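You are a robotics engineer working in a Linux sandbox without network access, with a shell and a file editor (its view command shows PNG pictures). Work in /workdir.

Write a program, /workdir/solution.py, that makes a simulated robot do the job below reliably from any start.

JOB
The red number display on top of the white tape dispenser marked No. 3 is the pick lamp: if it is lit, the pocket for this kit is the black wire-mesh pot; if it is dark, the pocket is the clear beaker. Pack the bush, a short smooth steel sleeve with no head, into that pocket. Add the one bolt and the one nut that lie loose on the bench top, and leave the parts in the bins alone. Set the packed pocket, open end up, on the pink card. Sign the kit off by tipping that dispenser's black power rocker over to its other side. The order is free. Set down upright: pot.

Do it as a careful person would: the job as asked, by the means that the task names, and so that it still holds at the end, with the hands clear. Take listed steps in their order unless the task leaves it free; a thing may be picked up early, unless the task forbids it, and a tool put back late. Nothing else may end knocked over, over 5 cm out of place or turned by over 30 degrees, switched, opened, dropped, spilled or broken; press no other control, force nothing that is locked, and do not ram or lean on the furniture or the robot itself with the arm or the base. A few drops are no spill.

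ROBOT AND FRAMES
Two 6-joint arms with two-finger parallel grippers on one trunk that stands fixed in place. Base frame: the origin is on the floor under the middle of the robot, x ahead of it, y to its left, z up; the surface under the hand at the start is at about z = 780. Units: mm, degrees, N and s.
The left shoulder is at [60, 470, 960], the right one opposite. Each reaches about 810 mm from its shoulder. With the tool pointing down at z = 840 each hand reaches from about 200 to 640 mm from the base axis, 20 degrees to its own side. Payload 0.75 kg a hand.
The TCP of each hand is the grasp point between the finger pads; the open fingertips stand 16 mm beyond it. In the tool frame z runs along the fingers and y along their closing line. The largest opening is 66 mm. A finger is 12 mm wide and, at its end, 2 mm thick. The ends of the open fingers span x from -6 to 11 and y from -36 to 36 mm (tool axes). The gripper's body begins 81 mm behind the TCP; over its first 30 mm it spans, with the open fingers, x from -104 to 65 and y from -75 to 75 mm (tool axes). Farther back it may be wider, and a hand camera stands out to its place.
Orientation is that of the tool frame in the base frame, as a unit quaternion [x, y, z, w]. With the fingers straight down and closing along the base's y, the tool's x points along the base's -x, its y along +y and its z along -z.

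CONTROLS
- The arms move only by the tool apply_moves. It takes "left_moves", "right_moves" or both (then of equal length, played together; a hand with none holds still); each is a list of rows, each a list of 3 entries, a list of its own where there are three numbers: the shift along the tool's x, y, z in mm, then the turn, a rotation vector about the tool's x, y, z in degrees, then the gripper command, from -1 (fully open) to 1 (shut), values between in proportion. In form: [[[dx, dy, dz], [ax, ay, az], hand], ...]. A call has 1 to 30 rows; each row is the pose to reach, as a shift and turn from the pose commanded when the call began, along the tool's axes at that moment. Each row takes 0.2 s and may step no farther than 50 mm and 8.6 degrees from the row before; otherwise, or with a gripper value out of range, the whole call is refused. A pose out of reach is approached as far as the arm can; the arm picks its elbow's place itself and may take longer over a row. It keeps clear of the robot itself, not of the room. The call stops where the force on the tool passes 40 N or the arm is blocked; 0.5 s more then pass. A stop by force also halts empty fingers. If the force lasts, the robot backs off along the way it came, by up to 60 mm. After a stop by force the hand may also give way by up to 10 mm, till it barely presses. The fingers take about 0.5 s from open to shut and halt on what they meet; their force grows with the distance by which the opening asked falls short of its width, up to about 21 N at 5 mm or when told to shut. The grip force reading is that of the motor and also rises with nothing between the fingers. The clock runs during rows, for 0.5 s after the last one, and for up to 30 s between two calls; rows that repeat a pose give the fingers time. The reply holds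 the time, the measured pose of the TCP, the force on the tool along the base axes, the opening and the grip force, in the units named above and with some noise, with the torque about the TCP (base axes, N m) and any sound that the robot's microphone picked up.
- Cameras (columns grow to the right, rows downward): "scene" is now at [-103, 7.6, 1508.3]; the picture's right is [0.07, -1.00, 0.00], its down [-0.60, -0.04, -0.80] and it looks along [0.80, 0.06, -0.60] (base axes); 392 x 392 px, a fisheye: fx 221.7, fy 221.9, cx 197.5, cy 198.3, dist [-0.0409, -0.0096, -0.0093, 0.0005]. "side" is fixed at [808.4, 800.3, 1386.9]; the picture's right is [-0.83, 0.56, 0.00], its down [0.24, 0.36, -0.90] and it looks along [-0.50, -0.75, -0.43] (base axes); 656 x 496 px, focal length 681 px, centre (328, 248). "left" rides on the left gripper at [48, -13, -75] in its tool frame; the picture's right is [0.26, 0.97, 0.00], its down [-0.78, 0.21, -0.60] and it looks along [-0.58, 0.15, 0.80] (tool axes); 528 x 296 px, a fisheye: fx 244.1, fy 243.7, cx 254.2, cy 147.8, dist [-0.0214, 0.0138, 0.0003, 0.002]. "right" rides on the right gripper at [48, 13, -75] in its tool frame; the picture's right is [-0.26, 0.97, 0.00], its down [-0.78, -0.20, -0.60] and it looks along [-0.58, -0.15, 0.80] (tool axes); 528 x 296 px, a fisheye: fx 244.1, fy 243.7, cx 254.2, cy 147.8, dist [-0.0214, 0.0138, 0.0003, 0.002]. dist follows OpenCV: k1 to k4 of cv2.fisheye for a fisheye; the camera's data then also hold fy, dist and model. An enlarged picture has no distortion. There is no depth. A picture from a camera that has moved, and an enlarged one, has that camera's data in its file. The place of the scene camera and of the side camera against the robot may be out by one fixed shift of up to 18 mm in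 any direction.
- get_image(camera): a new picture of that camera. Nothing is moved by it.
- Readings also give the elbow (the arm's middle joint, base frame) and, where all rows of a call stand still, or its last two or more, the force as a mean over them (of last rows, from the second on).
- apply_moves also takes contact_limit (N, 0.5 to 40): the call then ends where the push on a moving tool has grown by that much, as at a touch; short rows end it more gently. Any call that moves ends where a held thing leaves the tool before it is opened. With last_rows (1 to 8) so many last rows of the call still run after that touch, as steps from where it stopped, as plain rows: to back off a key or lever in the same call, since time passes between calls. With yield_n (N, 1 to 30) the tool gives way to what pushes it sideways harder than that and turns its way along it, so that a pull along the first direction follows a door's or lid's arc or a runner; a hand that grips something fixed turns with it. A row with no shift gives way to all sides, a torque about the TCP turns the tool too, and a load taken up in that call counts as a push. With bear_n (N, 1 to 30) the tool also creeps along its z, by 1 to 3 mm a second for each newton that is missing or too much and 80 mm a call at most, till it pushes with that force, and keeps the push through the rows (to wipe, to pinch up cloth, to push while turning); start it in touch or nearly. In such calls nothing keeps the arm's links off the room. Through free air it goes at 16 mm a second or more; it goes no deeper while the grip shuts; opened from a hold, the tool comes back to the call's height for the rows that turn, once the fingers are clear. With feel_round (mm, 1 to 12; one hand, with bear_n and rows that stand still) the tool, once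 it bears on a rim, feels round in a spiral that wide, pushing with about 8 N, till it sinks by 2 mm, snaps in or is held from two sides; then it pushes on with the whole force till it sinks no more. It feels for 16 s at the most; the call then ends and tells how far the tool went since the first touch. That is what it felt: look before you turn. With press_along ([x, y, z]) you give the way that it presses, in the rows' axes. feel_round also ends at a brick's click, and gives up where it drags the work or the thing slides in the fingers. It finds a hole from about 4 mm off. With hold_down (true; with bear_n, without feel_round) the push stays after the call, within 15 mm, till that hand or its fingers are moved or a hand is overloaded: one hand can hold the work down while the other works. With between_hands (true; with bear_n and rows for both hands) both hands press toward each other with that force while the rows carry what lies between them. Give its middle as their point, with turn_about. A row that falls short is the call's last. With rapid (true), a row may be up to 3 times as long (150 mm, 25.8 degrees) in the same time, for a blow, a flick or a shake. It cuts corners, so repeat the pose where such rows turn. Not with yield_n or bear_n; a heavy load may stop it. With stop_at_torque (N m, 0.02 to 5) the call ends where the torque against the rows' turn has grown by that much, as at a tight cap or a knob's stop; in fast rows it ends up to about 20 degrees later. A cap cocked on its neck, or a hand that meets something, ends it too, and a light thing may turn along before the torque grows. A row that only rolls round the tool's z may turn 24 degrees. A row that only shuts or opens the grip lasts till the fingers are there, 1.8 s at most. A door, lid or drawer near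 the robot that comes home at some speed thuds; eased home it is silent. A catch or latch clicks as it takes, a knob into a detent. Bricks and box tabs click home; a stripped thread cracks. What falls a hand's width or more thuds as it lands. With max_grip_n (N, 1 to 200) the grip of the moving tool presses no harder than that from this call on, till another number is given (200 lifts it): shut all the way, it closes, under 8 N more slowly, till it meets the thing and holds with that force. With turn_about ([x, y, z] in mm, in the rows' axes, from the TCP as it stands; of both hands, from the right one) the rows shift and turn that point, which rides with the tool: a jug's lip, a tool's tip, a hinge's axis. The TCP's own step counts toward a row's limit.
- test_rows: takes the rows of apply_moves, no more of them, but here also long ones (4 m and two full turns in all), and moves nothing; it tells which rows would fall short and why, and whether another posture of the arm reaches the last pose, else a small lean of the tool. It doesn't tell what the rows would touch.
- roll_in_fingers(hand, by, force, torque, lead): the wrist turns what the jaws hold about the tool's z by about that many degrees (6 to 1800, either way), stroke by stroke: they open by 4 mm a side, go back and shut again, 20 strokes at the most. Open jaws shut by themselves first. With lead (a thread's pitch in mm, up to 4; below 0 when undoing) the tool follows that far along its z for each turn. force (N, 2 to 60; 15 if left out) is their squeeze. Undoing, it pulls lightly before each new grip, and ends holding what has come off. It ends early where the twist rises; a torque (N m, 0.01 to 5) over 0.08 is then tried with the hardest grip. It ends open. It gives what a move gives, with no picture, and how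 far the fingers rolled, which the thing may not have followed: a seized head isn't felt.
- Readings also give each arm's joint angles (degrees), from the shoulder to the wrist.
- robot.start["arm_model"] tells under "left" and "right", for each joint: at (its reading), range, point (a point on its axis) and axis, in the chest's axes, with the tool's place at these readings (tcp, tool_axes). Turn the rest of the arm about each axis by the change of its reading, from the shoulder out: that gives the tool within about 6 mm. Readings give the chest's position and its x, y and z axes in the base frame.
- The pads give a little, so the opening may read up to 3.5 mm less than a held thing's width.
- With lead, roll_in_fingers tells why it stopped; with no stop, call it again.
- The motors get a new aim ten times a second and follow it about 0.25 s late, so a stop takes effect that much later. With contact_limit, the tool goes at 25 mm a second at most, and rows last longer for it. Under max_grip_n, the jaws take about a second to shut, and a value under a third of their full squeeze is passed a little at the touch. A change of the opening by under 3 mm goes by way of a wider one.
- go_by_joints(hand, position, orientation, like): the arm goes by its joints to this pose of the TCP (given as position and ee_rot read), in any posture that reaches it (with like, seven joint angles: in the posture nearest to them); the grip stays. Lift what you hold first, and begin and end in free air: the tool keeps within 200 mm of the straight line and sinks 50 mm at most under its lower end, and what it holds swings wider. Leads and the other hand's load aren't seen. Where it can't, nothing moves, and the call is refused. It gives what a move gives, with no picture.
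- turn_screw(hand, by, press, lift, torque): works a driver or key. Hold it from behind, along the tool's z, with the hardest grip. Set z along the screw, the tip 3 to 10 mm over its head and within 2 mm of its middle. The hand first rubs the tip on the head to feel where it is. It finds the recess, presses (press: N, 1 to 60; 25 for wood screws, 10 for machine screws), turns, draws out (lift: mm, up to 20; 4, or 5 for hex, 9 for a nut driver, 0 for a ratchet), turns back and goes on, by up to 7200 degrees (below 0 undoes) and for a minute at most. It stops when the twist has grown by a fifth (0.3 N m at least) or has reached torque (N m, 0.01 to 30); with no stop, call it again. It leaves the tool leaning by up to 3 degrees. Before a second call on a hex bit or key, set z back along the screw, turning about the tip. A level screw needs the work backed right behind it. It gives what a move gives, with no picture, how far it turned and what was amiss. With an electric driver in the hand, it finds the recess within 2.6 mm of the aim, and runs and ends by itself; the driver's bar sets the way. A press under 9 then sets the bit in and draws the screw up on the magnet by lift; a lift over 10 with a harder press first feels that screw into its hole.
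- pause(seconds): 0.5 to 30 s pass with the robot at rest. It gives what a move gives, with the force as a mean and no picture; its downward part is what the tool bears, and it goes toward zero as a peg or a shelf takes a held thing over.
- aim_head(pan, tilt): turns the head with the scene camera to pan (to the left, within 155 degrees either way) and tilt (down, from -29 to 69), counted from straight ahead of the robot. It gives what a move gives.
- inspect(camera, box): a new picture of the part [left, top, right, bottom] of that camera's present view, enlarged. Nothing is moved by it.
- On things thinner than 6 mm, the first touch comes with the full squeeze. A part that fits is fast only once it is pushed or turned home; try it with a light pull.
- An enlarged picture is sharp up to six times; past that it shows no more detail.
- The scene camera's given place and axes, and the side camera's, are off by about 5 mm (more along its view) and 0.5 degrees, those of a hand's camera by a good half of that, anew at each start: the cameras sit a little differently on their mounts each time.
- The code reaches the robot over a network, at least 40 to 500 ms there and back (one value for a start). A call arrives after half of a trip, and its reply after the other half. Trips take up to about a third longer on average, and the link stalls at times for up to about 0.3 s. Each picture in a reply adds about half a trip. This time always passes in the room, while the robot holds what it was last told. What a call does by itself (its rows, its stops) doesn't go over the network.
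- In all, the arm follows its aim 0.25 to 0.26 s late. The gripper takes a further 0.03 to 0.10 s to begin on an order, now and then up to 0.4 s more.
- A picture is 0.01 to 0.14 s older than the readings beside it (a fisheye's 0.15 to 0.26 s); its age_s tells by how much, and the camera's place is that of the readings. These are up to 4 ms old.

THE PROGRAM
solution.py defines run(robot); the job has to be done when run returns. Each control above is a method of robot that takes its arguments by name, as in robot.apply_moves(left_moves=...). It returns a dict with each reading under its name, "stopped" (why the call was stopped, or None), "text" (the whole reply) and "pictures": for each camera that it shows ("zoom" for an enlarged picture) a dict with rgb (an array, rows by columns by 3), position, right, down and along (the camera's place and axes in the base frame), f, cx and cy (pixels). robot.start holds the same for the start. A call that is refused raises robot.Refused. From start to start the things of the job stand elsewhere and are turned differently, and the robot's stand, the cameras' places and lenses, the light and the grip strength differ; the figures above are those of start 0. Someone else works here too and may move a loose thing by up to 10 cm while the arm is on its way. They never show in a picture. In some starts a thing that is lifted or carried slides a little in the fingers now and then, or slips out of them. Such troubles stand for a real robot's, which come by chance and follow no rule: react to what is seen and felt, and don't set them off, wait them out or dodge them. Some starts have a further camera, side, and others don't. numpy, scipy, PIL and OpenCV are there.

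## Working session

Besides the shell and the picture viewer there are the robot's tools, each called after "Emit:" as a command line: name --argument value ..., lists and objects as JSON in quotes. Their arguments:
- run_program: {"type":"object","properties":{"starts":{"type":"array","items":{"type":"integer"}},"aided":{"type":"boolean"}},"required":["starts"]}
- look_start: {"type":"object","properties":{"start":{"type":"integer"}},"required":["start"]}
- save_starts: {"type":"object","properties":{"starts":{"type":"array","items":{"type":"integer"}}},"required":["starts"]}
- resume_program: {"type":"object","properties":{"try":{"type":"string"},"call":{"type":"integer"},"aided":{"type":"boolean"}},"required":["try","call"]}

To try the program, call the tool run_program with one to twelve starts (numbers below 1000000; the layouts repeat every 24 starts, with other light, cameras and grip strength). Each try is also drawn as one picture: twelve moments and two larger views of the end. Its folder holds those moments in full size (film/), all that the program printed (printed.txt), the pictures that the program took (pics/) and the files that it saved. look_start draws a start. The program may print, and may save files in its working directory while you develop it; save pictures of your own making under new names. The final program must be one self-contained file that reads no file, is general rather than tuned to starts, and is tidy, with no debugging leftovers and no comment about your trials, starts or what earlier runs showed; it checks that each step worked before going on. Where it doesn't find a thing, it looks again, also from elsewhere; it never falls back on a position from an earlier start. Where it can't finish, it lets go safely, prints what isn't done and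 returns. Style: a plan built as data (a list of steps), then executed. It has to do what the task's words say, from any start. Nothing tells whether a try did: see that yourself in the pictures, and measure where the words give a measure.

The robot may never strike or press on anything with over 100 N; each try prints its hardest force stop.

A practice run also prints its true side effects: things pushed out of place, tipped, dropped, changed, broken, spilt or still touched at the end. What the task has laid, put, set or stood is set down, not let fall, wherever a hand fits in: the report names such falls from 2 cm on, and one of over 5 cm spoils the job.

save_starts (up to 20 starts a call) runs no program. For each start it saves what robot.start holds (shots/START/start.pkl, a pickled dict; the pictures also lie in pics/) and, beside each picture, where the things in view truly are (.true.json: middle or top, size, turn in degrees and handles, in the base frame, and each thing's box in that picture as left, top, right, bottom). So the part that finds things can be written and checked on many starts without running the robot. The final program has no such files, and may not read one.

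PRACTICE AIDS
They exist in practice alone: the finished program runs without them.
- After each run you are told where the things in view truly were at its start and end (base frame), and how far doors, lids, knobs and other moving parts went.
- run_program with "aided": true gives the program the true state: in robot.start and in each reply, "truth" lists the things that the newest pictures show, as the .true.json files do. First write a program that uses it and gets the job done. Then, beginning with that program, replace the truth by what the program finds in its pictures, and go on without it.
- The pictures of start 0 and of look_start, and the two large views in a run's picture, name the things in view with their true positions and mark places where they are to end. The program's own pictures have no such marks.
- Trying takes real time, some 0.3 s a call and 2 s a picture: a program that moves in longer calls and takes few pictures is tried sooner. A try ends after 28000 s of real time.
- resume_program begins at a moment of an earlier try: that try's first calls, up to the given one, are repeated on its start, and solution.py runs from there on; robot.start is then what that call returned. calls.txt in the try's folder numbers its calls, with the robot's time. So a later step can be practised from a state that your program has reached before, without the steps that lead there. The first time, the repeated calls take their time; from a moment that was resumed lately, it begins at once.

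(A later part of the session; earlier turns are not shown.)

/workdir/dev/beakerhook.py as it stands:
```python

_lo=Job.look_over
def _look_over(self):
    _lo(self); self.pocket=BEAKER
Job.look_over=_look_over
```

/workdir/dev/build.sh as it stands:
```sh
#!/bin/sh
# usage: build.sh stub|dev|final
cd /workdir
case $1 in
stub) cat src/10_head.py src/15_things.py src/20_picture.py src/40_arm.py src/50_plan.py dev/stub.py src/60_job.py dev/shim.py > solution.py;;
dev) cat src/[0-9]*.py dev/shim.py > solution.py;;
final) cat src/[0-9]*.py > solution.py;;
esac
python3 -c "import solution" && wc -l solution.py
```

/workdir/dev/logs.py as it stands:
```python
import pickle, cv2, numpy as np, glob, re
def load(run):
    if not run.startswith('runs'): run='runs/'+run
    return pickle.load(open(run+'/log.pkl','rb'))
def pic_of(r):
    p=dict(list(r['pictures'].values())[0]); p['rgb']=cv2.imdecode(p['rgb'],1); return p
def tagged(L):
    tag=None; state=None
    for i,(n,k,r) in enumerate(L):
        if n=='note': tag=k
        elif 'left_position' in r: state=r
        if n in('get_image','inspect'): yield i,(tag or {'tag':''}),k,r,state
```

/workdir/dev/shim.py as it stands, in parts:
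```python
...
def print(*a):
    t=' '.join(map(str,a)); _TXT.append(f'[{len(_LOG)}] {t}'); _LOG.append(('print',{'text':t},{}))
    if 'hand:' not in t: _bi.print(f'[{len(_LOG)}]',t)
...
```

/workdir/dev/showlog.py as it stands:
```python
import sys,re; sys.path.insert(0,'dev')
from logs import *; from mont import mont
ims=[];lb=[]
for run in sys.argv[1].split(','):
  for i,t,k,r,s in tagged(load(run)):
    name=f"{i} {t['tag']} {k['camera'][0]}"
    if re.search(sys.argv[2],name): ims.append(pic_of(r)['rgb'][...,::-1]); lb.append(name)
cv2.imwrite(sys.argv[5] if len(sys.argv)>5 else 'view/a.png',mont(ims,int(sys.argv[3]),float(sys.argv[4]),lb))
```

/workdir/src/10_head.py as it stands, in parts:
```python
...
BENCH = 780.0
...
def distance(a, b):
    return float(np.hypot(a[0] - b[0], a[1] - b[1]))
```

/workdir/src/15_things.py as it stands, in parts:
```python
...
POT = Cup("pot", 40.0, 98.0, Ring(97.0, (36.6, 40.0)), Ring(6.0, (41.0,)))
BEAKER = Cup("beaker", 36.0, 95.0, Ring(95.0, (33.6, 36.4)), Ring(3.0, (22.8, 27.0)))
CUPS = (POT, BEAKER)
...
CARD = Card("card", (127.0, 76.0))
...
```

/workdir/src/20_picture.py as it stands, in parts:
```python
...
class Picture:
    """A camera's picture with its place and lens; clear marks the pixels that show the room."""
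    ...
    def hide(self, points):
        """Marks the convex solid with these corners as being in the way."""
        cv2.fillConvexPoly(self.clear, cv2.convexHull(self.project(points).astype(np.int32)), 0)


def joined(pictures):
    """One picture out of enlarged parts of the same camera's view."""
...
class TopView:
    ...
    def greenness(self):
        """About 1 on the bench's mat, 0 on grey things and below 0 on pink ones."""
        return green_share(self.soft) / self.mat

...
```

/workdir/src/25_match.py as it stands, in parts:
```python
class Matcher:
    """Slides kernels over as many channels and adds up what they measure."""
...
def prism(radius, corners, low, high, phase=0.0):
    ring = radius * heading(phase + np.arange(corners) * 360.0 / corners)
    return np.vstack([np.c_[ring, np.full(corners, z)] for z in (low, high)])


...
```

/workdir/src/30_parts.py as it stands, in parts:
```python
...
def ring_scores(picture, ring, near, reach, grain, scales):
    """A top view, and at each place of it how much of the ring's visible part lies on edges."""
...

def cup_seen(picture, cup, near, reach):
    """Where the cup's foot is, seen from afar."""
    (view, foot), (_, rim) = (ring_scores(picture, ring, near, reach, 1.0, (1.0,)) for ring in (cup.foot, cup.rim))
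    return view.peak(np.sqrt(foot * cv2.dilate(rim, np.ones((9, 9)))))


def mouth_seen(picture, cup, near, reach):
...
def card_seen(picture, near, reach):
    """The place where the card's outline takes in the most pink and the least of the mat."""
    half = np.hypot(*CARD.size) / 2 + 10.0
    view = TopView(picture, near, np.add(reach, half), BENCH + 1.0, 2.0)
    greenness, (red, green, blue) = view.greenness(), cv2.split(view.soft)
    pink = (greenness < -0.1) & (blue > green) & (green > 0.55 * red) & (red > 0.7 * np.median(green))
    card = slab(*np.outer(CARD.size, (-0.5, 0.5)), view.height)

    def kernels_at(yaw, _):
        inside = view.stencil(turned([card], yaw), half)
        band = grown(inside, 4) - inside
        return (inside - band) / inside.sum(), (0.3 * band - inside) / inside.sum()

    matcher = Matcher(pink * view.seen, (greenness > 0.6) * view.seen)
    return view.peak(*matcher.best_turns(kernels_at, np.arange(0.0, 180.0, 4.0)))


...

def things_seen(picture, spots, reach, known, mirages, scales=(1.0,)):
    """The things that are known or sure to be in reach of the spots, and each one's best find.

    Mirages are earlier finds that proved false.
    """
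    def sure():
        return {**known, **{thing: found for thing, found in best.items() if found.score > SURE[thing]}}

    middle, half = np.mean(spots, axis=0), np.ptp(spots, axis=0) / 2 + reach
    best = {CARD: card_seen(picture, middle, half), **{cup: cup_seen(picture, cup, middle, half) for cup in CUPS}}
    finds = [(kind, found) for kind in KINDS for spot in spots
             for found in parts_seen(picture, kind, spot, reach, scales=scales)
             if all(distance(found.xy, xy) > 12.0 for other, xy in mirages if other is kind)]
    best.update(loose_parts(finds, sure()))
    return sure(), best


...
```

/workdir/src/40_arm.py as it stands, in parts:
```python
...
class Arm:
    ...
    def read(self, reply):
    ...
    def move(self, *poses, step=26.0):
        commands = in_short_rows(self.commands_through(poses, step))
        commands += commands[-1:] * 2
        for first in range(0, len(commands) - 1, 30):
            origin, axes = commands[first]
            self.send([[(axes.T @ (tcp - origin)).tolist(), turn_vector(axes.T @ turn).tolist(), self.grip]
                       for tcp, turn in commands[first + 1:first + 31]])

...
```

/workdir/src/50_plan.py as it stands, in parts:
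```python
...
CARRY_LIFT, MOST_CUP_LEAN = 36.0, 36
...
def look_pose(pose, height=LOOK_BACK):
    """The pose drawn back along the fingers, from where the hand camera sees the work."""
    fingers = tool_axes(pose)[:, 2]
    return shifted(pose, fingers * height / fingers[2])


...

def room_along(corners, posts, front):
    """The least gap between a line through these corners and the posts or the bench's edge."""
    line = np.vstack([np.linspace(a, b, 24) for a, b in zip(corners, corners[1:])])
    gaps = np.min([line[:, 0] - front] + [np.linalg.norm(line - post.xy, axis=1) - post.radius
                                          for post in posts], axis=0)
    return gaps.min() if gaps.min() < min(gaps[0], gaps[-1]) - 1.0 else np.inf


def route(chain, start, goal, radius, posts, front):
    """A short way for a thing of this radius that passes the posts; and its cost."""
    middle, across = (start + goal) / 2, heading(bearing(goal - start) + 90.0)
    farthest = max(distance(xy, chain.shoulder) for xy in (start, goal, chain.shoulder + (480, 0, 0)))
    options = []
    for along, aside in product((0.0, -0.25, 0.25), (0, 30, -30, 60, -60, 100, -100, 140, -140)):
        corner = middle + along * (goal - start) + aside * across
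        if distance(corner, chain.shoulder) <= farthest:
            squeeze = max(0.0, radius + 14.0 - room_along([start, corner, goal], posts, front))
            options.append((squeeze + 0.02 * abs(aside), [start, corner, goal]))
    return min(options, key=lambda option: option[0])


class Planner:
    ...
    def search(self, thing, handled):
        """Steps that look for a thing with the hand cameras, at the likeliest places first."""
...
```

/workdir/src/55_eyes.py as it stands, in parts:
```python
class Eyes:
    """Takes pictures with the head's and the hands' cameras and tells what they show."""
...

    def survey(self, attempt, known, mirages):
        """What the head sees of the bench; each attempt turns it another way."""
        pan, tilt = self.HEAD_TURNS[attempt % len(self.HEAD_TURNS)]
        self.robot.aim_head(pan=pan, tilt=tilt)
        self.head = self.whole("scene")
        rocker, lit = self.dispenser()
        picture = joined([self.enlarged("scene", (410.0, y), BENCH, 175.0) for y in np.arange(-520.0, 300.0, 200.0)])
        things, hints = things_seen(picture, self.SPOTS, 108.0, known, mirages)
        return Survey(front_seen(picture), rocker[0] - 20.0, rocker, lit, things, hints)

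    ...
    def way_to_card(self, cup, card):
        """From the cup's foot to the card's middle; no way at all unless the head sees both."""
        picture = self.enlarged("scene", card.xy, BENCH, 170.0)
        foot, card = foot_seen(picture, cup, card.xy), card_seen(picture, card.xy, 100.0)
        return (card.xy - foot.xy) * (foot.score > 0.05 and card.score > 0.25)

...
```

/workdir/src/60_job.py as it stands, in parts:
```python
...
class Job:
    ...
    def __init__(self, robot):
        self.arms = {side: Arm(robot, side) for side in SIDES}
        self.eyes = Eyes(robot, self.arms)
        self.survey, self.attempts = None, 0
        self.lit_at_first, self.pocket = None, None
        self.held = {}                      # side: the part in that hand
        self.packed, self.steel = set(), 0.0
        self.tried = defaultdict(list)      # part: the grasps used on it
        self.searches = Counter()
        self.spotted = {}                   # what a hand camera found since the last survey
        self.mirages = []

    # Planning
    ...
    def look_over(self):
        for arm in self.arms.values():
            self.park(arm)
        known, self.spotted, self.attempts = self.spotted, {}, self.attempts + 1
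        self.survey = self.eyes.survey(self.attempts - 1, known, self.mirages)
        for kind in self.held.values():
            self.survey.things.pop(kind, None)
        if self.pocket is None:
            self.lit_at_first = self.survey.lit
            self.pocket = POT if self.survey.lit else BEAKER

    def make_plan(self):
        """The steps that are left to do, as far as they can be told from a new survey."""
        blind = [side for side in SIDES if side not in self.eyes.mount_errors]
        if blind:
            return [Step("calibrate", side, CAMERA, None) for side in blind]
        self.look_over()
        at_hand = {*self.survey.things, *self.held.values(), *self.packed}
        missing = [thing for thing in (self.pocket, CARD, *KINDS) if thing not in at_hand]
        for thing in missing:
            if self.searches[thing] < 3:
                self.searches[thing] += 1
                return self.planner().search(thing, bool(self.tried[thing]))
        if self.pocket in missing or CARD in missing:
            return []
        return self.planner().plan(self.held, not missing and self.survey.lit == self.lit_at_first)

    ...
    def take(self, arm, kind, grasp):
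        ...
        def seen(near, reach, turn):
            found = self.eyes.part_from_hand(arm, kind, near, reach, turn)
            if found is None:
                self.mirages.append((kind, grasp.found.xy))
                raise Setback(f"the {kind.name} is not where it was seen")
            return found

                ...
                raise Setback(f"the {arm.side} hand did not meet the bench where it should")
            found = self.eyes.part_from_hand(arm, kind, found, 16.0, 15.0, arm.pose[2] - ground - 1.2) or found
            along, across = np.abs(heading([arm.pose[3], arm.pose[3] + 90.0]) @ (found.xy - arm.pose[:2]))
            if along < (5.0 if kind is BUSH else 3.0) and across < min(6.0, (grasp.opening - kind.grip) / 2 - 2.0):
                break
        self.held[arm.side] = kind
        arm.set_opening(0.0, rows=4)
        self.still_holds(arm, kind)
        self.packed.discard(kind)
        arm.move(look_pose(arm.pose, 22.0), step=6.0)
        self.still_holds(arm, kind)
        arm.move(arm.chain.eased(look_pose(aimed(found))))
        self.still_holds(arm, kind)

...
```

View /workdir/view/a.png

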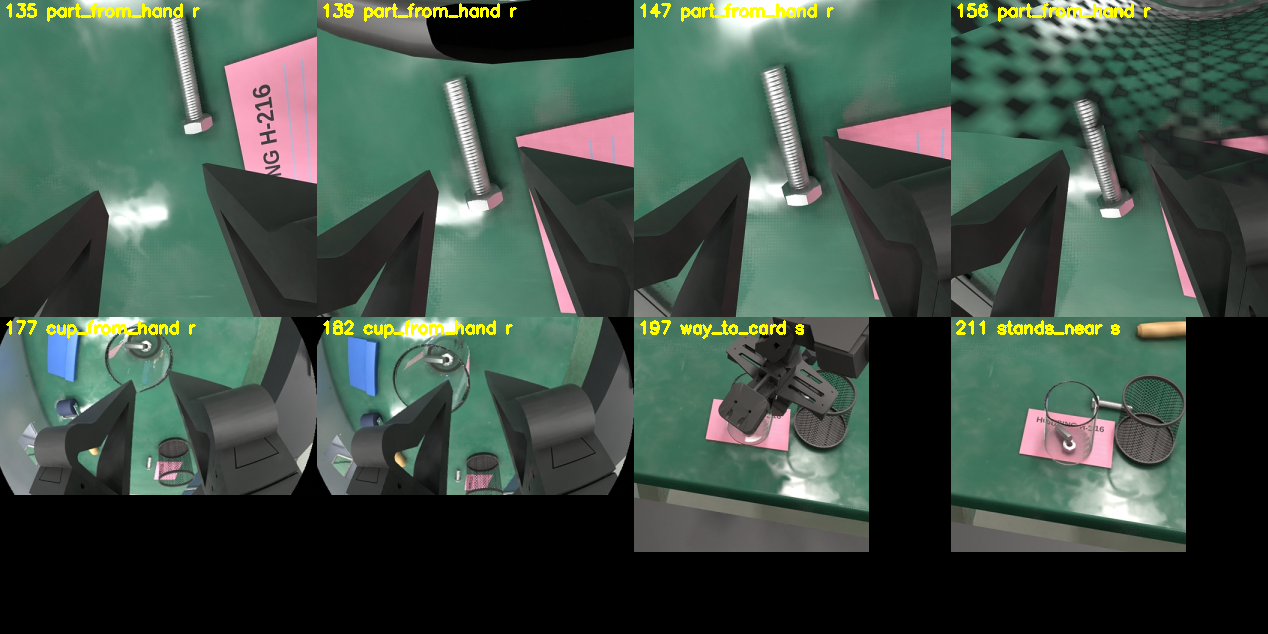

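```bash
cd /workdir && cp -r src /tmp/src_before && python3 - <<'E'
import re
def sub(f,a,b):
    s=open(f).read(); assert s.count(a)==1,(f,a,s.count(a)); open(f,'w').write(s.replace(a,b))
f='src/30_parts.py'
sub(f,'''    (view, foot), (_, rim) = (ring_scores(picture, ring, near, reach, 1.0, (1.0,)) for ring in (cup.foot, cup.rim))
    return view.peak''','''    (view, foot), (_, rim) = (ring_scores(picture, ring, near, reach, 1.0, (1.0,)) for ring in (cup.foot, cup.rim))
    if cup is BEAKER:       # a clear foot does not show on the card, so there the rim has to do
        foot = np.maximum(foot, 0.8 * rim * (cv2.blur(np.float32(pinkness(view)), (71, 71)) > 0.3))
    return view.peak''')
sub(f,'''def cup_seen(picture, cup, near, reach):''','''def pinkness(view):
    red, green, blue = cv2.split(view.soft)
    return view.seen * ((view.greenness() < -0.1) & (blue > green) & (green > 0.55 * red)
                        & (red > 0.7 * np.median(green)))


def cup_seen(picture, cup, near, reach):''')
sub(f,'cv2.blur(np.float32(pinkness(view)), (71, 71))','cv2.blur(pinkness(view), (71, 71))')
sub(f,'''    greenness, (red, green, blue) = view.greenness(), cv2.split(view.soft)
    pink = (greenness < -0.1) & (blue > green) & (green > 0.55 * red) & (red > 0.7 * np.median(green))
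''','')
sub(f,'Matcher(pink * view.seen, (greenness > 0.6) * view.seen)','Matcher(pinkness(view), (view.greenness() > 0.6) * view.seen)')
sub(f,'''def things_seen(picture, spots, reach, known, mirages, scales=(1.0,)):
    """The things that are known or sure to be in reach of the spots, and each one's best find.

    Mirages are earlier finds that proved false.
    """''','''def things_seen(picture, spots, reach, known, misses, scales=(1.0,)):
    """The things that are known or sure to be in reach of the spots, and each one's best find.

    A find does not count where a hand camera has twice missed that part.
    """''')
sub(f,'''    best = {CARD: card_seen(picture, middle, half), **{cup: cup_seen(picture, cup, middle, half) for cup in CUPS}}
''','''    best = {CARD: card_seen(picture, middle, half), POT: cup_seen(picture, POT, middle, half)}
''')
sub(f,'''             if all(distance(found.xy, xy) > 12.0 for other, xy in mirages if other is kind)]
''','''             if sum(distance(found.xy, xy) < 12.0 for other, xy in misses if other is kind) < 2]
    if POT in sure():       # the pot's rings would pass for the beaker's
        picture.hide(prism(POT.radius + 3.0, 16, BENCH, BENCH + POT.height) + np.r_[sure()[POT].xy, 0.0])
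    best[BEAKER] = cup_seen(picture, BEAKER, middle, half)
''')
f='src/55_eyes.py'
sub(f,'def survey(self, attempt, known, mirages):','def survey(self, attempt, known, misses):')
sub(f,'108.0, known, mirages)','108.0, known, misses)')
sub(f,'foot.score > 0.05','foot.score > 0.08')
f='src/60_job.py'
sub(f,'''        self.mirages = []
''','''        self.misses = []                    # parts, with places where a hand camera did not find them
''')
sub(f,'known, self.mirages)','known, self.misses)')
sub(f,'self.mirages.append','self.misses.append')
sub(f,'''        self.packed, self.steel = set(), 0.0
''','''        self.lifted, self.packed = set(), set()
        self.steel = 0.0                    # how much of the pocket's floor the parts cover
''')
sub(f,'search(thing, bool(self.tried[thing]))','search(thing, thing in self.lifted)')
sub(f,'''        self.packed.discard(kind)
        arm.move(look_pose(arm.pose, 22.0), step=6.0)''','''        self.lifted.add(kind)
        self.packed.discard(kind)
        arm.move(look_pose(arm.pose, 22.0), step=6.0)''')
f='src/50_plan.py'
sub(f,'''def room_along(corners, posts, front):
    """The least gap between a line through these corners and the posts or the bench's edge."""
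    line = np.vstack([np.linspace(a, b, 24) for a, b in zip(corners, corners[1:])])
    gaps = np.min([line[:, 0] - front] + [np.linalg.norm(line - post.xy, axis=1) - post.radius
                                          for post in posts], axis=0)
    return gaps.min() if gaps.min() < min(gaps[0], gaps[-1]) - 1.0 else np.inf
''','''def squeeze(corners, room, posts, front):
    """How much of this room a line through the corners lacks beside the posts or the bench's edge."""
    line = np.vstack([np.linspace(a, b, 24) for a, b in zip(corners, corners[1:])])
    gaps = np.min([line[:, 0] - front] + [np.linalg.norm(line - post.xy, axis=1) - post.radius
                                          for post in posts], axis=0)
    return max(0.0, room - gaps.min()) if gaps.min() < min(gaps[0], gaps[-1]) - 1.0 else 0.0
''')
sub(f,'''    """A short way for a thing of this radius that passes the posts; and its cost."""''','''    """A short way, and its cost, for a thing of this radius: round tall posts and seldom over low ones."""''')
sub(f,'''    options = []
    for along, aside in product((0.0, -0.25, 0.25), (0, 30, -30, 60, -60, 100, -100, 140, -140)):
        corner = middle + along * (goal - start) + aside * across
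        if distance(corner, chain.shoulder) <= farthest:
            squeeze = max(0.0, radius + 14.0 - room_along([start, corner, goal], posts, front))
            options.append((squeeze + 0.02 * abs(aside), [start, corner, goal]))
''','''    tall, options = [post for post in posts if post.top > BENCH + CARRY_LIFT], []
    for along, aside in product((0.0, -0.25, 0.25), (0, 30, -30, 60, -60, 100, -100, 140, -140)):
        corners = [start, middle + along * (goal - start) + aside * across, goal]
        if distance(corners[1], chain.shoulder) <= farthest:
            cost = squeeze(corners, radius + 14.0, posts, front) + 10.0 * squeeze(corners, radius + 14.0, tall, 0.0)
            options.append((cost + 0.02 * abs(aside), corners))
''')
E
dev/build.sh final && python3 dev/lint.py; cat dev/plantest.py; grep -h foot_seen runs/*/trace.txt | awk '{print $NF}' | tr -d ']' | sort -n | uniq -c | tr '\n' ' '; nproc
```

```text
1423 solution.py
long [] trail []
[(75, 'FAINT = 8.0         # grey levels per pixel at which an edge counts half'), (262, '# Each part as convex solids: its body, the faces that shine, and its hole.'), (343, 'if cup is BEAKER:       # a clear foot does not show on the card, so there the rim has to '), (394, "if POT in sure():       # the pot's rings would pass for the beaker's"), (424, "# The dispenser's dark key panel, counted from the power rocker's middle."), (602, 'GIVE = np.array([0.35, 0.365, 0.21, 1.6, 0.7, 0.0])          # degrees per N m'), (603, 'FRICTION = np.array([0.3, 2.1, 2.0, 0.09, 0.33, 0.0])        # N m'), (712, 'ON_CARD = (26.0, 14.0)      # along and across the card, from its middle'), (1132, 'self.held = {}                      # side: the part in that hand'), (1134, "self.steel = 0.0                    # how much of the pocket's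 floor the parts cover"), (1135, 'self.tried = defaultdict(list)      # part: the grasps used on it'), (1137, 'self.spotted = {}                   # what a hand camera found since the last survey'), (1138, 'self.misses = []                    # parts, with places where a hand camera did not find '), (1140, '# Planning'), (1191, '# Moving about'), (1220, '# The steps'), (1283, 'self.packed.add(kind)       # from here it can only stay in the hand, go in, or show on th')]
import sys,pickle,json,glob,time,types
import numpy as np
exec(''.join(open(f'src/{n}.py').read() for n in('10_head','15_things','40_arm','50_plan')))
np.set_printoptions(precision=0,suppress=True,linewidth=200)
NAMES={'steel spacer':BUSH,'bolt':BOLT,'nut':NUT}
mode=sys.argv[1]; rng=np.random.default_rng(int(sys.argv[2]) if len(sys.argv)>2 else 0)
for s in range(24):
    T={}
    for f in glob.glob(f'shots/{s}/pics/*.true.json'):
        j=json.load(open(f)); j=j if isinstance(j,list) else j.get('things',j.get('truth'))
        for t in j: T[t['name']]=t
    rob=types.SimpleNamespace(start=pickle.load(open(f'shots/{s}/start.pkl','rb')))
    arms={k:Arm(rob,k) for k in SIDES}
    err=np.array([18.,0])+rng.normal(0,8,2)*(mode!='plain')
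    P=lambda n: np.array(T[n]['centre'][:2])+err; F=lambda n: Found(P(n),T[n]['yaw'],1)
    sw=P('third dispenser power switch')
    things={POT:F('pen pot'),BEAKER:Found(sw+(-205,-729),0,1) if 'lab beaker' not in T else F('lab beaker'),CARD:F('index card'),**{k:F(n) for n,k in NAMES.items()}}
    front=sw[0]-418; moved=''
    if mode=='move':
        th=[POT,POT,BUSH,BOLT,NUT,CARD][rng.integers(6)]
        for _ in range(100):
            xy=things[th].xy+rng.uniform(70,100)*heading(rng.uniform(0,360)); own=posts_of(th,things[th]._replace(xy=xy)) if th is not CARD else [Post(xy,60,0)]
            if all(distance(a.xy,b.xy)>a.radius+b.radius+12 and a.xy[0]-a.radius>front and a.xy[0]<sw[0]-130 for a in own for o,f in things.items() if o not in(th,CARD) for b in posts_of(o,f)) and xy[1]<sw[1]-20: break
        things[th]=things[th]._replace(xy=xy); moved=th.name
    sv=Survey(front,sw[0]-20,sw,True,things,{})
    t=time.time(); st=Planner(arms,sv,POT,defaultdict(list)).plan({},True)
    out=[]
    for x in st:
        if x.action=='take': out.append(f'{x.side[0]}:{x.thing.name}({x.how.cost:.0f})')
        if x.action=='carry': h=x.how.hold; out.append(f'{x.side[0]}:{"CARD" if x.how.card else x.how.corners[-1]}(c{h.cost:.0f})')
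        if x.action=='tip': out.append('tip')
    if mode=='plain' or 'tip' not in out or len(out)>6 or any(x.action=='carry' and x.how.hold.cost>45 for x in st): print(s,f'{time.time()-t:.1f}s',moved,things[POT].xy,*out, '' if 'tip' in out else {k.name:v.xy for k,v in things.items()})
      1 0.0       1 0.02       1 0.05       1 0.11       1 0.12       1 0.13       2 0.16       1 0.17       1 0.18       1 0.19       2 0.2       1 0.21       3 0.22       1 0.23       2 0.27       1 0.28       1 0.29       1 0.3       1 0.33 2
```

```bash
cd /workdir && cat > dev/t31.py <<'E'
import sys,copy; sys.path.insert(0,'dev')
from logs import *
exec(''.join(open(f).read() for f in sorted(glob.glob('src/[0-9]*.py'))))
cv2.setNumThreads(1)
for run in sorted(glob.glob(sys.argv[1])):
    L=load(run); out=[]
    for i,(nm,k,r) in enumerate(L):
        if nm=='result' and k['name']=='survey' and len(out)<6:
            try: pic=joined([Picture(pic_of(L[j][2])) for j in range(i-5,i)])
            except Exception as e: continue
            mid,half=np.mean(Eyes.SPOTS,0),np.ptp(Eyes.SPOTS,axis=0)/2+108
            pot=cup_seen(pic,POT,mid,half)
            pic.hide(prism(POT.radius+3,16,BENCH,BENCH+POT.height)+np.r_[pot.xy,0])
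            b=cup_seen(pic,BEAKER,mid,half); old=k['value'][4].get('beaker')
            same=old is not None and distance(old[0],b.xy)<4
            out.append(f'{b.score:.2f}' if same else f'!{b.xy} {b.score:.2f} old {old}')
    print(run[5:],*out,flush=True)
E
(timeout 560 python3 dev/t31.py 'runs/02[0-4]_*' > /tmp/a.txt 2>&1 &) ; timeout 560 python3 dev/t31.py 'runs/01[6-9]_*' > /tmp/b.txt 2>&1; sleep 20; cat /tmp/a.txt /tmp/b.txt
```

```text
020_start63 0.32 0.32
020_start65 0.36 0.35 0.35 0.35
020_start66 0.38 0.37 0.38
020_start67 0.36 0.36 0.35 0.36
020_start68 0.37 0.37
021_start27 0.37 0.38 0.38
021_start32 0.34 0.34 0.35
022_start69 0.30 0.29
022_start70 0.35 0.35 0.36
022_start71 0.33 0.32 0.33
022_start73 0.35 0.34 0.37
022_start74 0.39 0.39
023_start75 0.39 0.39
023_start76 0.43 0.43
023_start77 0.31 0.30
023_start78 0.41 0.40 0.41
023_start79 0.28 0.27 0.30
024_start71 0.32 0.27 ![352.  37.] 0.33 old [[303.0, -63.0], 0.0, 0.27] ![354.  38.] 0.33 old [[308.0, -53.0], 0.0, 0.27] ![356.  40.] 0.34 old [[312.0, -49.0], 0.0, 0.28] ![352.  37.] 0.35 old [[304.0, -65.0], 0.0, 0.27]
024_start74 0.39 0.39 0.39 ![457. -43.] 0.30 old None ![458. -42.] 0.30 old [[474.0, -209.0], 0.0, 0.26]
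016_start49 0.40 0.40 0.40
016_start50 0.41 0.41 0.40
016_start54 0.34 0.34 0.35
017_start49 0.40 0.40 0.40 0.40
017_start50 0.41 0.41
017_start54 0.34 0.33
017_start72 0.35 0.36 0.35 0.35 0.35 0.35
018_start53 0.32 0.31
018_start56 0.32 0.30 0.33 0.33 ![322. 170.] 0.13 old [[465.0, -329.0], 0.0, 0.3] ![ 461. -328.] 0.11 old [[467.0, -329.0], 0.0, 0.33]
018_start57 0.36 0.37 0.36
018_start58 0.37 0.34
018_start72 0.35 0.35 0.35
019_start56 0.32 0.31
019_start59 0.29 0.28 0.31 0.29
019_start60 0.33 0.32 0.35
019_start61 0.32 0.34
019_start62 0.34 0.33
```

```bash
cd /workdir && grep -E 'survey|setback' runs/018_start56/trace.txt | cut -c1-250 | head -16; cat runs/018_start56/printed.txt | tail -3
```

```text
   [26] survey [292.0, 694.0, [714.0, 233.0], True, {'card': [[374.0, 172.0], 76.0, 1.01], 'pot': [[475.0, 13.0], 0.0, 0.38], 'beaker': [[466.0, -329.0], 0.0, 0.32], 'nut': [[556.3, -119.0], -19.46, 0.55], 'bolt': [[362.6, -19.7], -117.24, 0.49], 'bu
[132] setback: the right arm was stopped: stopped in row 6 (right hand): the held thing left the tool; the commanded pose is now the measured one
   [145] survey [292.0, 693.0, [713.0, 233.0], True, {'card': [[372.0, 170.0], 76.0, 1.02], 'pot': [[454.0, -83.0], 0.0, 0.38], 'beaker': [[465.0, -329.0], 0.0, 0.3], 'nut': [[556.0, -119.0], 19.46, 0.33]}]
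   [181] survey [292.0, 696.0, [716.0, 233.0], True, {'card': [[374.0, 170.0], 76.0, 1.01], 'pot': [[456.0, -83.0], 0.0, 0.4], 'beaker': [[467.0, -330.0], 0.0, 0.33], 'nut': [[558.0, -119.0], 4.32, 0.35], 'bolt': [[337.0, -40.7], 128.97, 0.46]}]
[339] setback: the left arm was stopped: stopped in row 8 (left hand): the held thing left the tool; the commanded pose is now the measured one
   [351] survey [292.0, 694.0, [714.0, 233.0], True, {'card': [[374.0, 172.0], 76.0, 1.01], 'pot': [[350.0, 46.0], 0.0, 0.38], 'beaker': [[466.0, -329.0], 0.0, 0.33]}]
[383] setback: the left hand did not meet the bench where it should
   [396] survey [290.0, 693.0, [713.0, 233.0], True, {'card': [[378.0, 170.0], 76.0, 1.02], 'beaker': [[465.0, -329.0], 0.0, 0.3]}]
   [505] survey [292.0, 695.0, [715.0, 233.0], True, {'card': [[380.0, 168.0], 76.0, 1.01], 'beaker': [[467.0, -329.0], 0.0, 0.33]}]
   [614] survey [292.0, 694.0, [714.0, 233.0], True, {'card': [[378.0, 168.0], 76.0, 1.01], 'beaker': [[466.0, -329.0], 0.0, 0.32]}]
   [723] survey [292.0, 693.0, [713.0, 233.0], True, {'card': [[378.0, 168.0], 76.0, 1.02], 'beaker': [[465.0, -329.0], 0.0, 0.3]}]
[340] setback: the left arm was stopped: stopped in row 8 (left hand): the held thing left the tool; the commanded pose is now the measured one
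[384] setback: the left hand did not meet the bench where it should
[725] not done: setting the pot on the card, tipping the rocker
```

```bash
cd /workdir && (python3 dev/plantest.py plain 0 > /tmp/a.txt 2>&1 &); python3 dev/plantest.py move 5 > /tmp/b.txt; sleep 5; cat /tmp/a.txt /tmp/b.txt | cut -c1-170; dev/build.sh dev; cat dev/beakerhook.py >> solution.py
```

```text
0 1.0s  [ 537. -233.] r:bush(1) r:nut(3) r:bolt(1) r:CARD(c0) tip 
1 1.9s  [488.  14.] l:[363.  -3.](c11) r:bolt(4) r:bush(7) r:nut(12) l:CARD(c0) tip 
2 0.6s  [ 477. -219.] r:nut(1) r:bolt(1) r:bush(5) r:CARD(c9) tip 
3 1.5s  [496. -71.] r:[313. -25.](c6) r:nut(1) r:bolt(1) r:bush(2) l:CARD(c0) tip 
4 0.4s  [ 499. -322.] r:bush(1) r:nut(2) r:bolt(3) r:CARD(c0) tip 
5 5.7s  [500.  14.] r:[ 488. -225.](c17) r:bolt(1) r:bush(2) r:nut(4) r:CARD(c1) tip 
6 0.9s  [498.  60.] l:CARD(c7) l:bolt(12) l:nut(11) l:bush(17) tip 
7 1.4s  [485. -12.] r:[313. -38.](c11) r:nut(0) l:bolt(2) r:bush(3) l:CARD(c1) tip 
8 1.2s  [479.  11.] r:[ 438. -100.](c14) r:bush(2) r:bolt(10) r:nut(16) l:CARD(c23) tip 
9 0.4s  [ 477. -156.] r:nut(1) r:bush(2) r:bolt(2) r:CARD(c49) tip 
10 0.4s  [323. -40.] r:nut(1) r:bush(2) r:bolt(29) l:CARD(c2) tip 
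11 0.4s  [468. -69.] r:nut(2) r:bolt(2) r:bush(2) l:CARD(c22) tip 
12 0.4s  [466. -94.] r:bolt(0) r:nut(1) r:bush(1) r:CARD(c9) tip 
13 1.3s  [ 423. -201.] r:bolt(1) r:bush(2) r:nut(4) r:CARD(c16) tip 
14 0.7s  [441.  32.] l:CARD(c3) l:bush(1) l:bolt(1) l:nut(15) tip 
15 1.2s  [468.  10.] l:[313.   0.](c10) r:nut(1) r:bush(2) r:bolt(2) l:CARD(c0) tip 
16 0.6s  [ 353. -205.] r:bush(3) r:nut(4) r:bolt(8) r:CARD(c30) tip 
17 0.4s  [ 416. -196.] r:bolt(1) r:bush(2) r:nut(4) r:CARD(c0) tip 
18 0.9s  [473.  35.] l:CARD(c7) l:nut(1) l:bolt(6) l:bush(14) tip 
19 1.2s  [489. -98.] r:bolt(1) r:bush(2) r:nut(4) l:CARD(c29) tip 
20 1.1s  [454.  36.] l:CARD(c5) l:bolt(2) l:bush(11) l:nut(15) tip 
21 0.9s  [ 481. -102.] r:bolt(1) r:nut(1) r:bush(5) r:CARD(c9) tip 
22 1.0s  [ 494. -219.] r:bolt(0) r:nut(0) r:bush(6) r:CARD(c1) tip 
23 0.8s  [ 421. -144.] r:nut(1) r:bush(3) r:bolt(10) r:CARD(c9) tip 
9 0.6s bolt [ 475. -148.] r:nut(1) r:bush(2) r:bolt(3) r:CARD(c56) tip 
1465 solution.py
```

Emit:
run_program --starts '[74,71,77]' --aided true

```text
start 74: the program ran to its end; ended at 363 s after 210 calls; force stops 0; side effects: beaker was pushed out of place; picture: runs/025_start74/film.png
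truly, at the start (base frame, mm): steel spacer middle [396.0, -438.0, 785.0], turned -20.0 degrees; pen pot middle [459.0, -219.0, 829.0], turned -10.0 degrees; bolt middle [339.0, -264.0, 789.0], turned -107.0 degrees; nut middle [373.0, -353.0, 784.0], turned -23.0 degrees; index card middle [441.0, -29.0, 781.0], turned 96.0 degrees; third dispenser power switch middle [648.0, 229.0, 939.0], turned to 7.0 degrees (shut -7.0, open 7.0)
truly, at the end (base frame, mm): steel spacer middle [427.0, -42.0, 796.0], turned 81.0 degrees; pen pot middle [459.0, -219.0, 829.0], turned -10.0 degrees; bolt middle [450.0, -44.0, 795.0], turned -135.0 degrees; nut middle [435.0, -28.0, 790.0], turned -25.0 degrees; index card middle [443.0, -27.0, 781.0], turned 96.0 degrees; third dispenser power switch middle [648.0, 229.0, 939.0], turned to -7.0 degrees (shut -7.0, open 7.0)
truly, parts that move: third dispenser power switch turns from -7 (shut) to 7 (open) degrees: 7 at the start, -7 to 7 on the way, -7 at the end; pressure roller wheel turns from 0 (shut) to 360 (open) degrees: 1.3 at the start, 1.3 to 1.3 on the way, 1.3 at the end; third dispenser mode switch turns from -7 (shut) to 7 (open) degrees: -7 at the start, -7 to -7 on the way, -7 at the end; third dispenser reel hub turns from 0 (shut) to 360 (open) degrees: 0 at the start, 0 to 0 on the way, 0 at the end; third dispenser roller knob turns from -70 (shut) to 70 (open) degrees: 70 at the start, 70 to 70 on the way, 70 at the end; third dispenser feed key slides from 0 (shut) to 2 (open) mm: -0 at the start, -0 to -0 on the way, -0 at the end; third dispenser tab length key slides from 0 (shut) to 2 (open) mm: -0 at the start, -0 to -0 on the way, -0 at the end; third dispenser short length key slides from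 0 (shut) to 2 (open) mm: -0 at the start, -0 to -0 on the way, -0 at the end
[37] setback: the nut is not where it was seen
[217] setback: the bush does not show in the beaker
[327] the kit is packed and signed off

start 71: the program ran to its end; ended at 328 s after 178 calls; force stops 0; side effects: beaker was pushed out of place; picture: runs/025_start71/film.png
truly, at the start (base frame, mm): steel spacer middle [338.0, -278.0, 785.0], turned 117.0 degrees; pen pot middle [403.0, -144.0, 829.0], turned 86.0 degrees; bolt middle [407.0, -23.0, 789.0], turned -94.0 degrees; nut middle [286.0, -230.0, 784.0], turned -56.0 degrees; index card middle [348.0, 40.0, 781.0], turned -89.0 degrees; third dispenser power switch middle [648.0, 279.0, 939.0], turned to 7.0 degrees (shut -7.0, open 7.0)
truly, at the end (base frame, mm): steel spacer middle [326.0, 49.0, 792.0], turned 76.0 degrees; pen pot middle [403.0, -144.0, 829.0], turned 86.0 degrees; bolt middle [352.0, 41.0, 794.0], turned -106.0 degrees; nut middle [339.0, 49.0, 790.0], turned -47.0 degrees; index card middle [348.0, 40.0, 781.0], turned -89.0 degrees; third dispenser power switch middle [648.0, 279.0, 939.0], turned to -7.0 degrees (shut -7.0, open 7.0)
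truly, parts that move: third dispenser power switch turns from -7 (shut) to 7 (open) degrees: 7 at the start, -7 to 7 on the way, -7 at the end; pressure roller wheel turns from 0 (shut) to 360 (open) degrees: 1.3 at the start, 1.3 to 1.3 on the way, 1.3 at the end; third dispenser mode switch turns from -7 (shut) to 7 (open) degrees: -7 at the start, -7 to -7 on the way, -7 at the end; third dispenser reel hub turns from 0 (shut) to 360 (open) degrees: 0 at the start, 0 to 0 on the way, -0 at the end; third dispenser long length key slides from 0 (shut) to 2 (open) mm: -0 at the start, -0 to -0 on the way, -0 at the end; third dispenser short length key slides from 0 (shut) to 2 (open) mm: -0 at the start, -0 to -0 on the way, -0 at the end; third dispenser tab length key slides from 0 (shut) to 2 (open) mm: -0 at the start, -0 to -0 on the way, -0 at the end; third dispenser feed key slides from 0 (shut) to 2 (open) mm: -0 at the start, -0 to -0 on the way, -0 at the end
[281] the kit is packed and signed off

start 77: the program ran to its end; ended at 645 s after 351 calls; force stops 0; side effects: beaker was pushed out of place; picture: runs/025_start77/film.png
truly, at the start (base frame, mm): steel spacer middle [400.0, -127.0, 785.0], turned 145.0 degrees; pen pot middle [482.0, 14.0, 829.0], turned -139.0 degrees; bolt middle [310.0, -136.0, 789.0], turned 22.0 degrees; nut middle [429.0, -306.0, 784.0], turned -171.0 degrees; index card middle [351.0, 14.0, 781.0], turned 162.0 degrees; third dispenser power switch middle [698.0, 279.0, 939.0], turned to 7.0 degrees (shut -7.0, open 7.0)
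truly, at the end (base frame, mm): steel spacer middle [354.0, 24.0, 791.0], turned 94.0 degrees; pen pot middle [482.0, 14.0, 829.0], turned -139.0 degrees; bolt middle [346.0, 23.0, 801.0], turned 70.0 degrees; nut middle [368.0, 33.0, 790.0], turned -70.0 degrees; index card middle [352.0, 16.0, 781.0], turned 162.0 degrees; third dispenser power switch middle [698.0, 279.0, 939.0], turned to -7.0 degrees (shut -7.0, open 7.0)
truly, parts that move: third dispenser power switch turns from -7 (shut) to 7 (open) degrees: 7 at the start, -7 to 7 on the way, -7 at the end; pressure roller wheel turns from 0 (shut) to 360 (open) degrees: 1.3 at the start, 1.3 to 1.3 on the way, 1.3 at the end; third dispenser mode switch turns from -7 (shut) to 7 (open) degrees: -7 at the start, -7 to -7 on the way, -7 at the end; third dispenser reel hub turns from 0 (shut) to 360 (open) degrees: 0 at the start, 0 to 0 on the way, -0 at the end; third dispenser long length key slides from 0 (shut) to 2 (open) mm: -0 at the start, -0 to -0 on the way, -0 at the end; third dispenser short length key slides from 0 (shut) to 2 (open) mm: -0 at the start, -0 to -0 on the way, -0 at the end; third dispenser tab length key slides from 0 (shut) to 2 (open) mm: -0 at the start, -0 to -0 on the way, -0 at the end; third dispenser feed key slides from 0 (shut) to 2 (open) mm: -0 at the start, -0 to -0 on the way, -0 at the end
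[38] setback: the bolt is not where it was seen
[186] setback: the beaker is not where it was seen
[212] setback: the beaker is not where it was seen
[236] setback: the beaker is not where it was seen
[260] setback: the beaker is not where it was seen
[284] setback: the beaker is not where it was seen
[309] setback: the beaker is not where it was seen
[333] setback: the beaker is not where it was seen
[357] setback: the beaker is not where it was seen
[382] setback: the beaker is not where it was seen
[406] setback: the beaker is not where it was seen
[425] setback: the beaker is not where it was seen
[557] the kit is packed and signed off
```

```bash
cd /workdir && sed -n '7,200p' runs/025_start77/trace.txt | grep -vE 'part_from_hand|rocker' | cut -c1-230 | head -90; python3 dev/showlog.py 025_start77 '^(1[6-9][0-9]|2[01][0-9]|4[2-9][0-9]) (cup_from|stands|way)' 4 0.6
```

```text
   [26] survey [284.0, 685.0, [705.0, 274.0], True, {'card': [[356.0, 10.0], 160.0, 1.01], 'pot': [[489.0, 10.0], 0.0, 0.38], 'beaker': [[492.0, -386.0], 0.0, 0.3], 'nut': [[431.7, -308.0], 10.81, 0.64], 'bush': [[403.0, -130.0], 
[27] right hand: take the bolt
[37] setback: the bolt is not where it was seen
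   [50] survey [284.0, 683.0, [703.0, 275.0], True, {'card': [[356.0, 12.0], 160.0, 1.01], 'pot': [[481.0, 13.0], 0.0, 0.37], 'beaker': [[492.0, -384.0], 0.0, 0.29], 'nut': [[431.7, -306.7], 10.81, 0.66], 'bolt': [[377.3, -94.0], 
[51] right hand: take the nut
[72] right hand: pack the nut
   [77] mouth_seen [[489.6, -384.0], 0.0, 0.4]
   [78] cup_from_hand [489.6, -384.0]
   [82] mouth_seen [[490.4, -385.6], 0.0, 0.29]
   [83] cup_from_hand [490.4, -385.6]
[92] right hand: check the nut
   [97] mouth_seen [[491.0, -380.8], 0.0, 0.48]
   [98] cup_from_hand [491.0, -380.8]
   [101] steel_inside 362.88
[102] right hand: take the bush
[123] right hand: pack the bush
   [128] mouth_seen [[488.8, -382.4], 0.0, 0.33]
   [129] cup_from_hand [488.8, -382.4]
   [133] mouth_seen [[489.6, -384.0], 0.0, 0.27]
   [134] cup_from_hand [489.6, -384.0]
[143] right hand: check the bush
   [148] mouth_seen [[490.7, -380.4], 0.0, 0.5]
   [149] cup_from_hand [490.7, -380.4]
   [152] steel_inside 478.08
[153] right hand: take the bolt
[174] right hand: pack the bolt
   [179] mouth_seen [[488.0, -381.6], 0.0, 0.29]
   [180] cup_from_hand [488.0, -381.6]
   [184] mouth_seen [[488.0, -384.0], 0.0, 0.23]
[185] setback: the beaker is not where it was seen
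   [198] survey [284.0, 687.0, [707.0, 273.0], True, {'card': [[356.0, 10.0], 160.0, 1.01], 'pot': [[482.0, 10.0], 0.0, 0.39], 'beaker': [[492.0, -385.0], 0.0, 0.26]}]
[199] right hand: pack the bolt
   [203] mouth_seen [[488.0, -381.8], 0.0, 0.26]
   [204] cup_from_hand [488.0, -381.8]
   [210] mouth_seen [[487.2, -383.4], 0.0, 0.23]
[211] setback: the beaker is not where it was seen
   [224] survey [284.0, 684.0, [704.0, 274.0], True, {'card': [[356.0, 10.0], 160.0, 1.01], 'pot': [[489.0, 10.0], 0.0, 0.38], 'beaker': [[492.0, -383.0], 0.0, 0.26]}]
[225] right hand: pack the bolt
   [229] mouth_seen [[488.0, -381.4], 0.0, 0.26]
   [230] cup_from_hand [488.0, -381.4]
   [234] mouth_seen [[488.8, -383.0], 0.0, 0.21]
[235] setback: the beaker is not where it was seen
   [248] survey [284.0, 683.0, [703.0, 275.0], True, {'card': [[356.0, 12.0], 160.0, 1.01], 'pot': [[481.0, 13.0], 0.0, 0.37], 'beaker': [[492.0, -382.0], 0.0, 0.26]}]
[249] right hand: pack the bolt
   [253] mouth_seen [[488.0, -382.0], 0.0, 0.28]
   [254] cup_from_hand [488.0, -382.0]
   [258] mouth_seen [[488.8, -383.6], 0.0, 0.22]
[259] setback: the beaker is not where it was seen
   [272] survey [284.0, 687.0, [707.0, 273.0], True, {'card': [[356.0, 10.0], 160.0, 1.01], 'pot': [[482.0, 10.0], 0.0, 0.39], 'beaker': [[492.0, -385.0], 0.0, 0.27]}]
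[273] right hand: pack the bolt
   [277] mouth_seen [[488.0, -381.8], 0.0, 0.28]
   [278] cup_from_hand [488.0, -381.8]
   [282] mouth_seen [[488.8, -383.4], 0.0, 0.23]
[283] setback: the beaker is not where it was seen
   [296] survey [284.0, 684.0, [704.0, 274.0], True, {'card': [[356.0, 10.0], 160.0, 1.01], 'pot': [[481.0, 11.0], 0.0, 0.38], 'beaker': [[492.0, -383.0], 0.0, 0.27]}]
[297] right hand: pack the bolt
   [301] mouth_seen [[488.0, -381.4], 0.0, 0.28]
   [302] cup_from_hand [488.0, -381.4]
   [307] mouth_seen [[488.8, -383.0], 0.0, 0.21]
[308] setback: the beaker is not where it was seen
   [321] survey [284.0, 683.0, [703.0, 275.0], True, {'card': [[356.0, 12.0], 160.0, 1.01], 'pot': [[481.0, 13.0], 0.0, 0.37], 'beaker': [[492.0, -381.0], 0.0, 0.26]}]
[322] right hand: pack the bolt
   [326] mouth_seen [[487.2, -381.8], 0.0, 0.3]
   [327] cup_from_hand [487.2, -381.8]
   [331] mouth_seen [[487.2, -383.4], 0.0, 0.22]
[332] setback: the beaker is not where it was seen
   [345] survey [284.0, 687.0, [707.0, 273.0], True, {'card': [[356.0, 10.0], 160.0, 1.01], 'pot': [[482.0, 10.0], 0.0, 0.39], 'beaker': [[489.0, -382.0], 0.0, 0.27]}]
[346] right hand: pack the bolt
   [350] mouth_seen [[487.4, -382.0], 0.0, 0.26]
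   [351] cup_from_hand [487.4, -382.0]
   [355] mouth_seen [[488.2, -383.6], 0.0, 0.2]
[356] setback: the beaker is not where it was seen
   [369] survey [284.0, 685.0, [705.0, 274.0], True, {'card': [[356.0, 10.0], 160.0, 1.01], 'pot': [[489.0, 10.0], 0.0, 0.38], 'beaker': [[492.0, -383.0], 0.0, 0.27]}]
[370] right hand: pack the bolt
   [374] mouth_seen [[487.2, -381.4], 0.0, 0.29]
   [375] cup_from_hand [487.2, -381.4]
   [380] mouth_seen [[488.8, -383.0], 0.0, 0.22]
[381] setback: the beaker is not where it was seen
   [394] survey [284.0, 683.0, [703.0, 275.0], True, {'card': [[356.0, 12.0], 160.0, 1.01], 'pot': [[481.0, 13.0], 0.0, 0.38], 'beaker': [[489.0, -378.0], 0.0, 0.26]}]
[395] right hand: pack the bolt
   [399] mouth_seen [[487.4, -381.2], 0.0, 0.29]
   [400] cup_from_hand [487.4, -381.2]
   [404] mouth_seen [[487.4, -383.6], 0.0, 0.22]
[405] setback: the beaker is not where it was seen
   [418] survey [284.0, 687.0, [707.0, 273.0], True, {'card': [[356.0, 10.0], 160.0, 1.01], 'pot': [[482.0, 10.0], 0.0, 0.39], 'beaker': [[489.0, -382.0], 0.0, 0.27]}]
[419] right hand: pack the bolt
   [423] mouth_seen [[487.4, -382.0], 0.0, 0.24]
[424] setback: the beaker is not where it was seen
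   [436] survey [284.0, 686.0, [706.0, 274.0], True, {'card': [[356.0, 10.0], 160.0, 1.01], 'pot': [[489.0, 10.0], 0.0, 0.38], 'beaker': [[492.0, -383.0], 0.0, 0.27]}]
[437] right hand: pack the bolt
```

View /workdir/view/a.png

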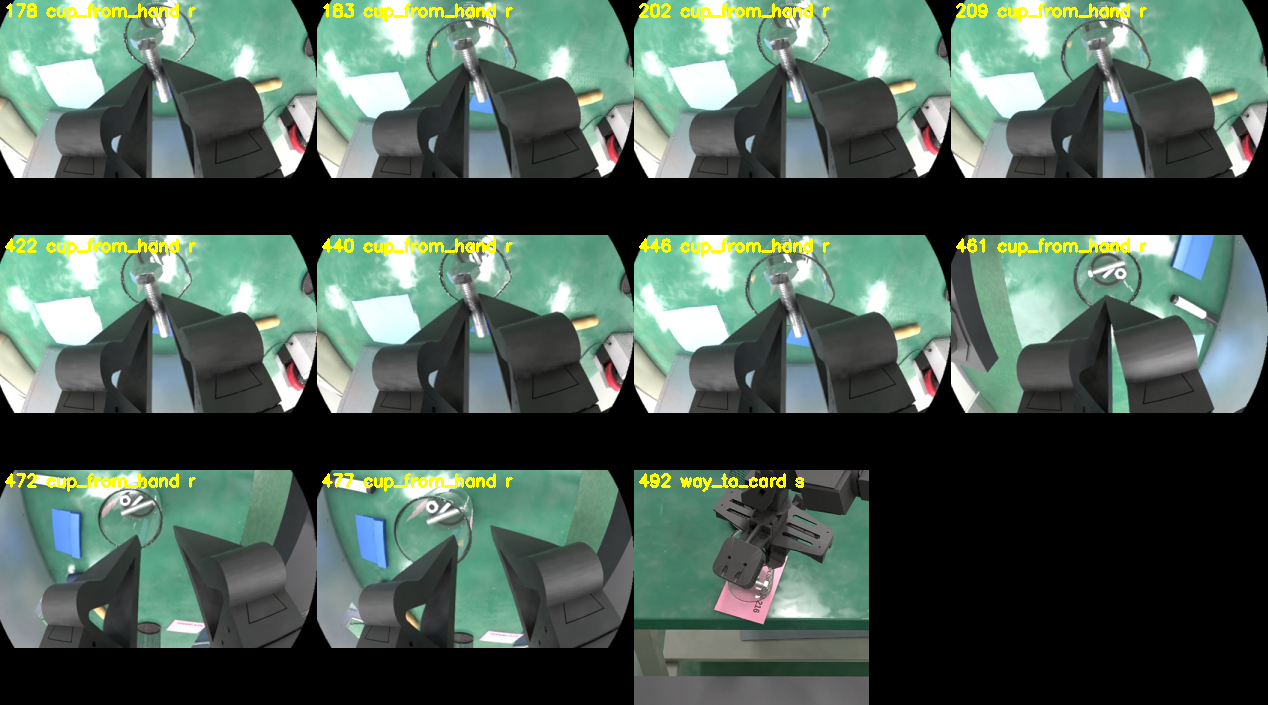

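```bash
cd /workdir && for g in "01[6-9] 02[0-3]" "02[45]"; do for p in $g; do cat runs/${p}_*/trace.txt; done | grep mouth_seen | awk '{print $NF}' | tr -d ']' | sort -n | uniq -c | awk '{printf "%s:%s ",$2,$1}'; echo; done; grep -B1 -E 'setback: the pot is not where' runs/01[4-9]*/trace.txt runs/02[0-3]*/trace.txt | grep mouth_seen | cut -c1-120
for p in 01[6-9] 02[0-3]; do cat runs/${p}_*/trace.txt; done | grep survey | grep -oE "'pot': \[\[[^]]*\], 0.0, [0-9.]+" | awk '{print $NF}' | sort -n | uniq -c | awk '{printf "%s:%s ",$2,$1}'
```

```text
0.2:1 0.29:2 0.3:3 0.31:5 0.32:6 0.33:8 0.34:14 0.35:22 0.36:28 0.37:41 0.38:29 0.39:45 0.4:33 0.41:35 0.42:27 0.43:23 0.44:25 0.45:18 0.46:16 0.47:7 0.48:5 0.49:5 0.5:2 0.51:3 
0.2:1 0.21:2 0.22:4 0.23:3 0.24:4 0.25:3 0.26:3 0.27:4 0.28:5 0.29:9 0.3:6 0.31:12 0.32:4 0.33:5 0.34:3 0.35:1 0.36:2 0.37:4 0.38:2 0.39:1 0.4:3 0.41:2 0.42:1 0.44:1 0.45:1 0.47:2 0.48:2 0.5:1 
runs/017_start49/trace.txt-   [32] mouth_seen [[404.0, 47.2], 0.0, 0.41]
runs/020_start66/trace.txt-   [37] mouth_seen [[451.0, -21.4], 0.0, 0.2]
runs/020_start67/trace.txt-   [38] mouth_seen [[441.8, -162.6], 0.0, 0.43]
runs/021_start27/trace.txt-   [32] mouth_seen [[381.6, -75.0], 0.0, 0.36]
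runs/022_start73/trace.txt-   [32] mouth_seen [[408.8, 1.0], 0.0, 0.48]
0.35:2 0.36:7 0.37:6 0.38:26 0.39:30 0.4:33 0.41:6 0.42:2 0.45:1 
```

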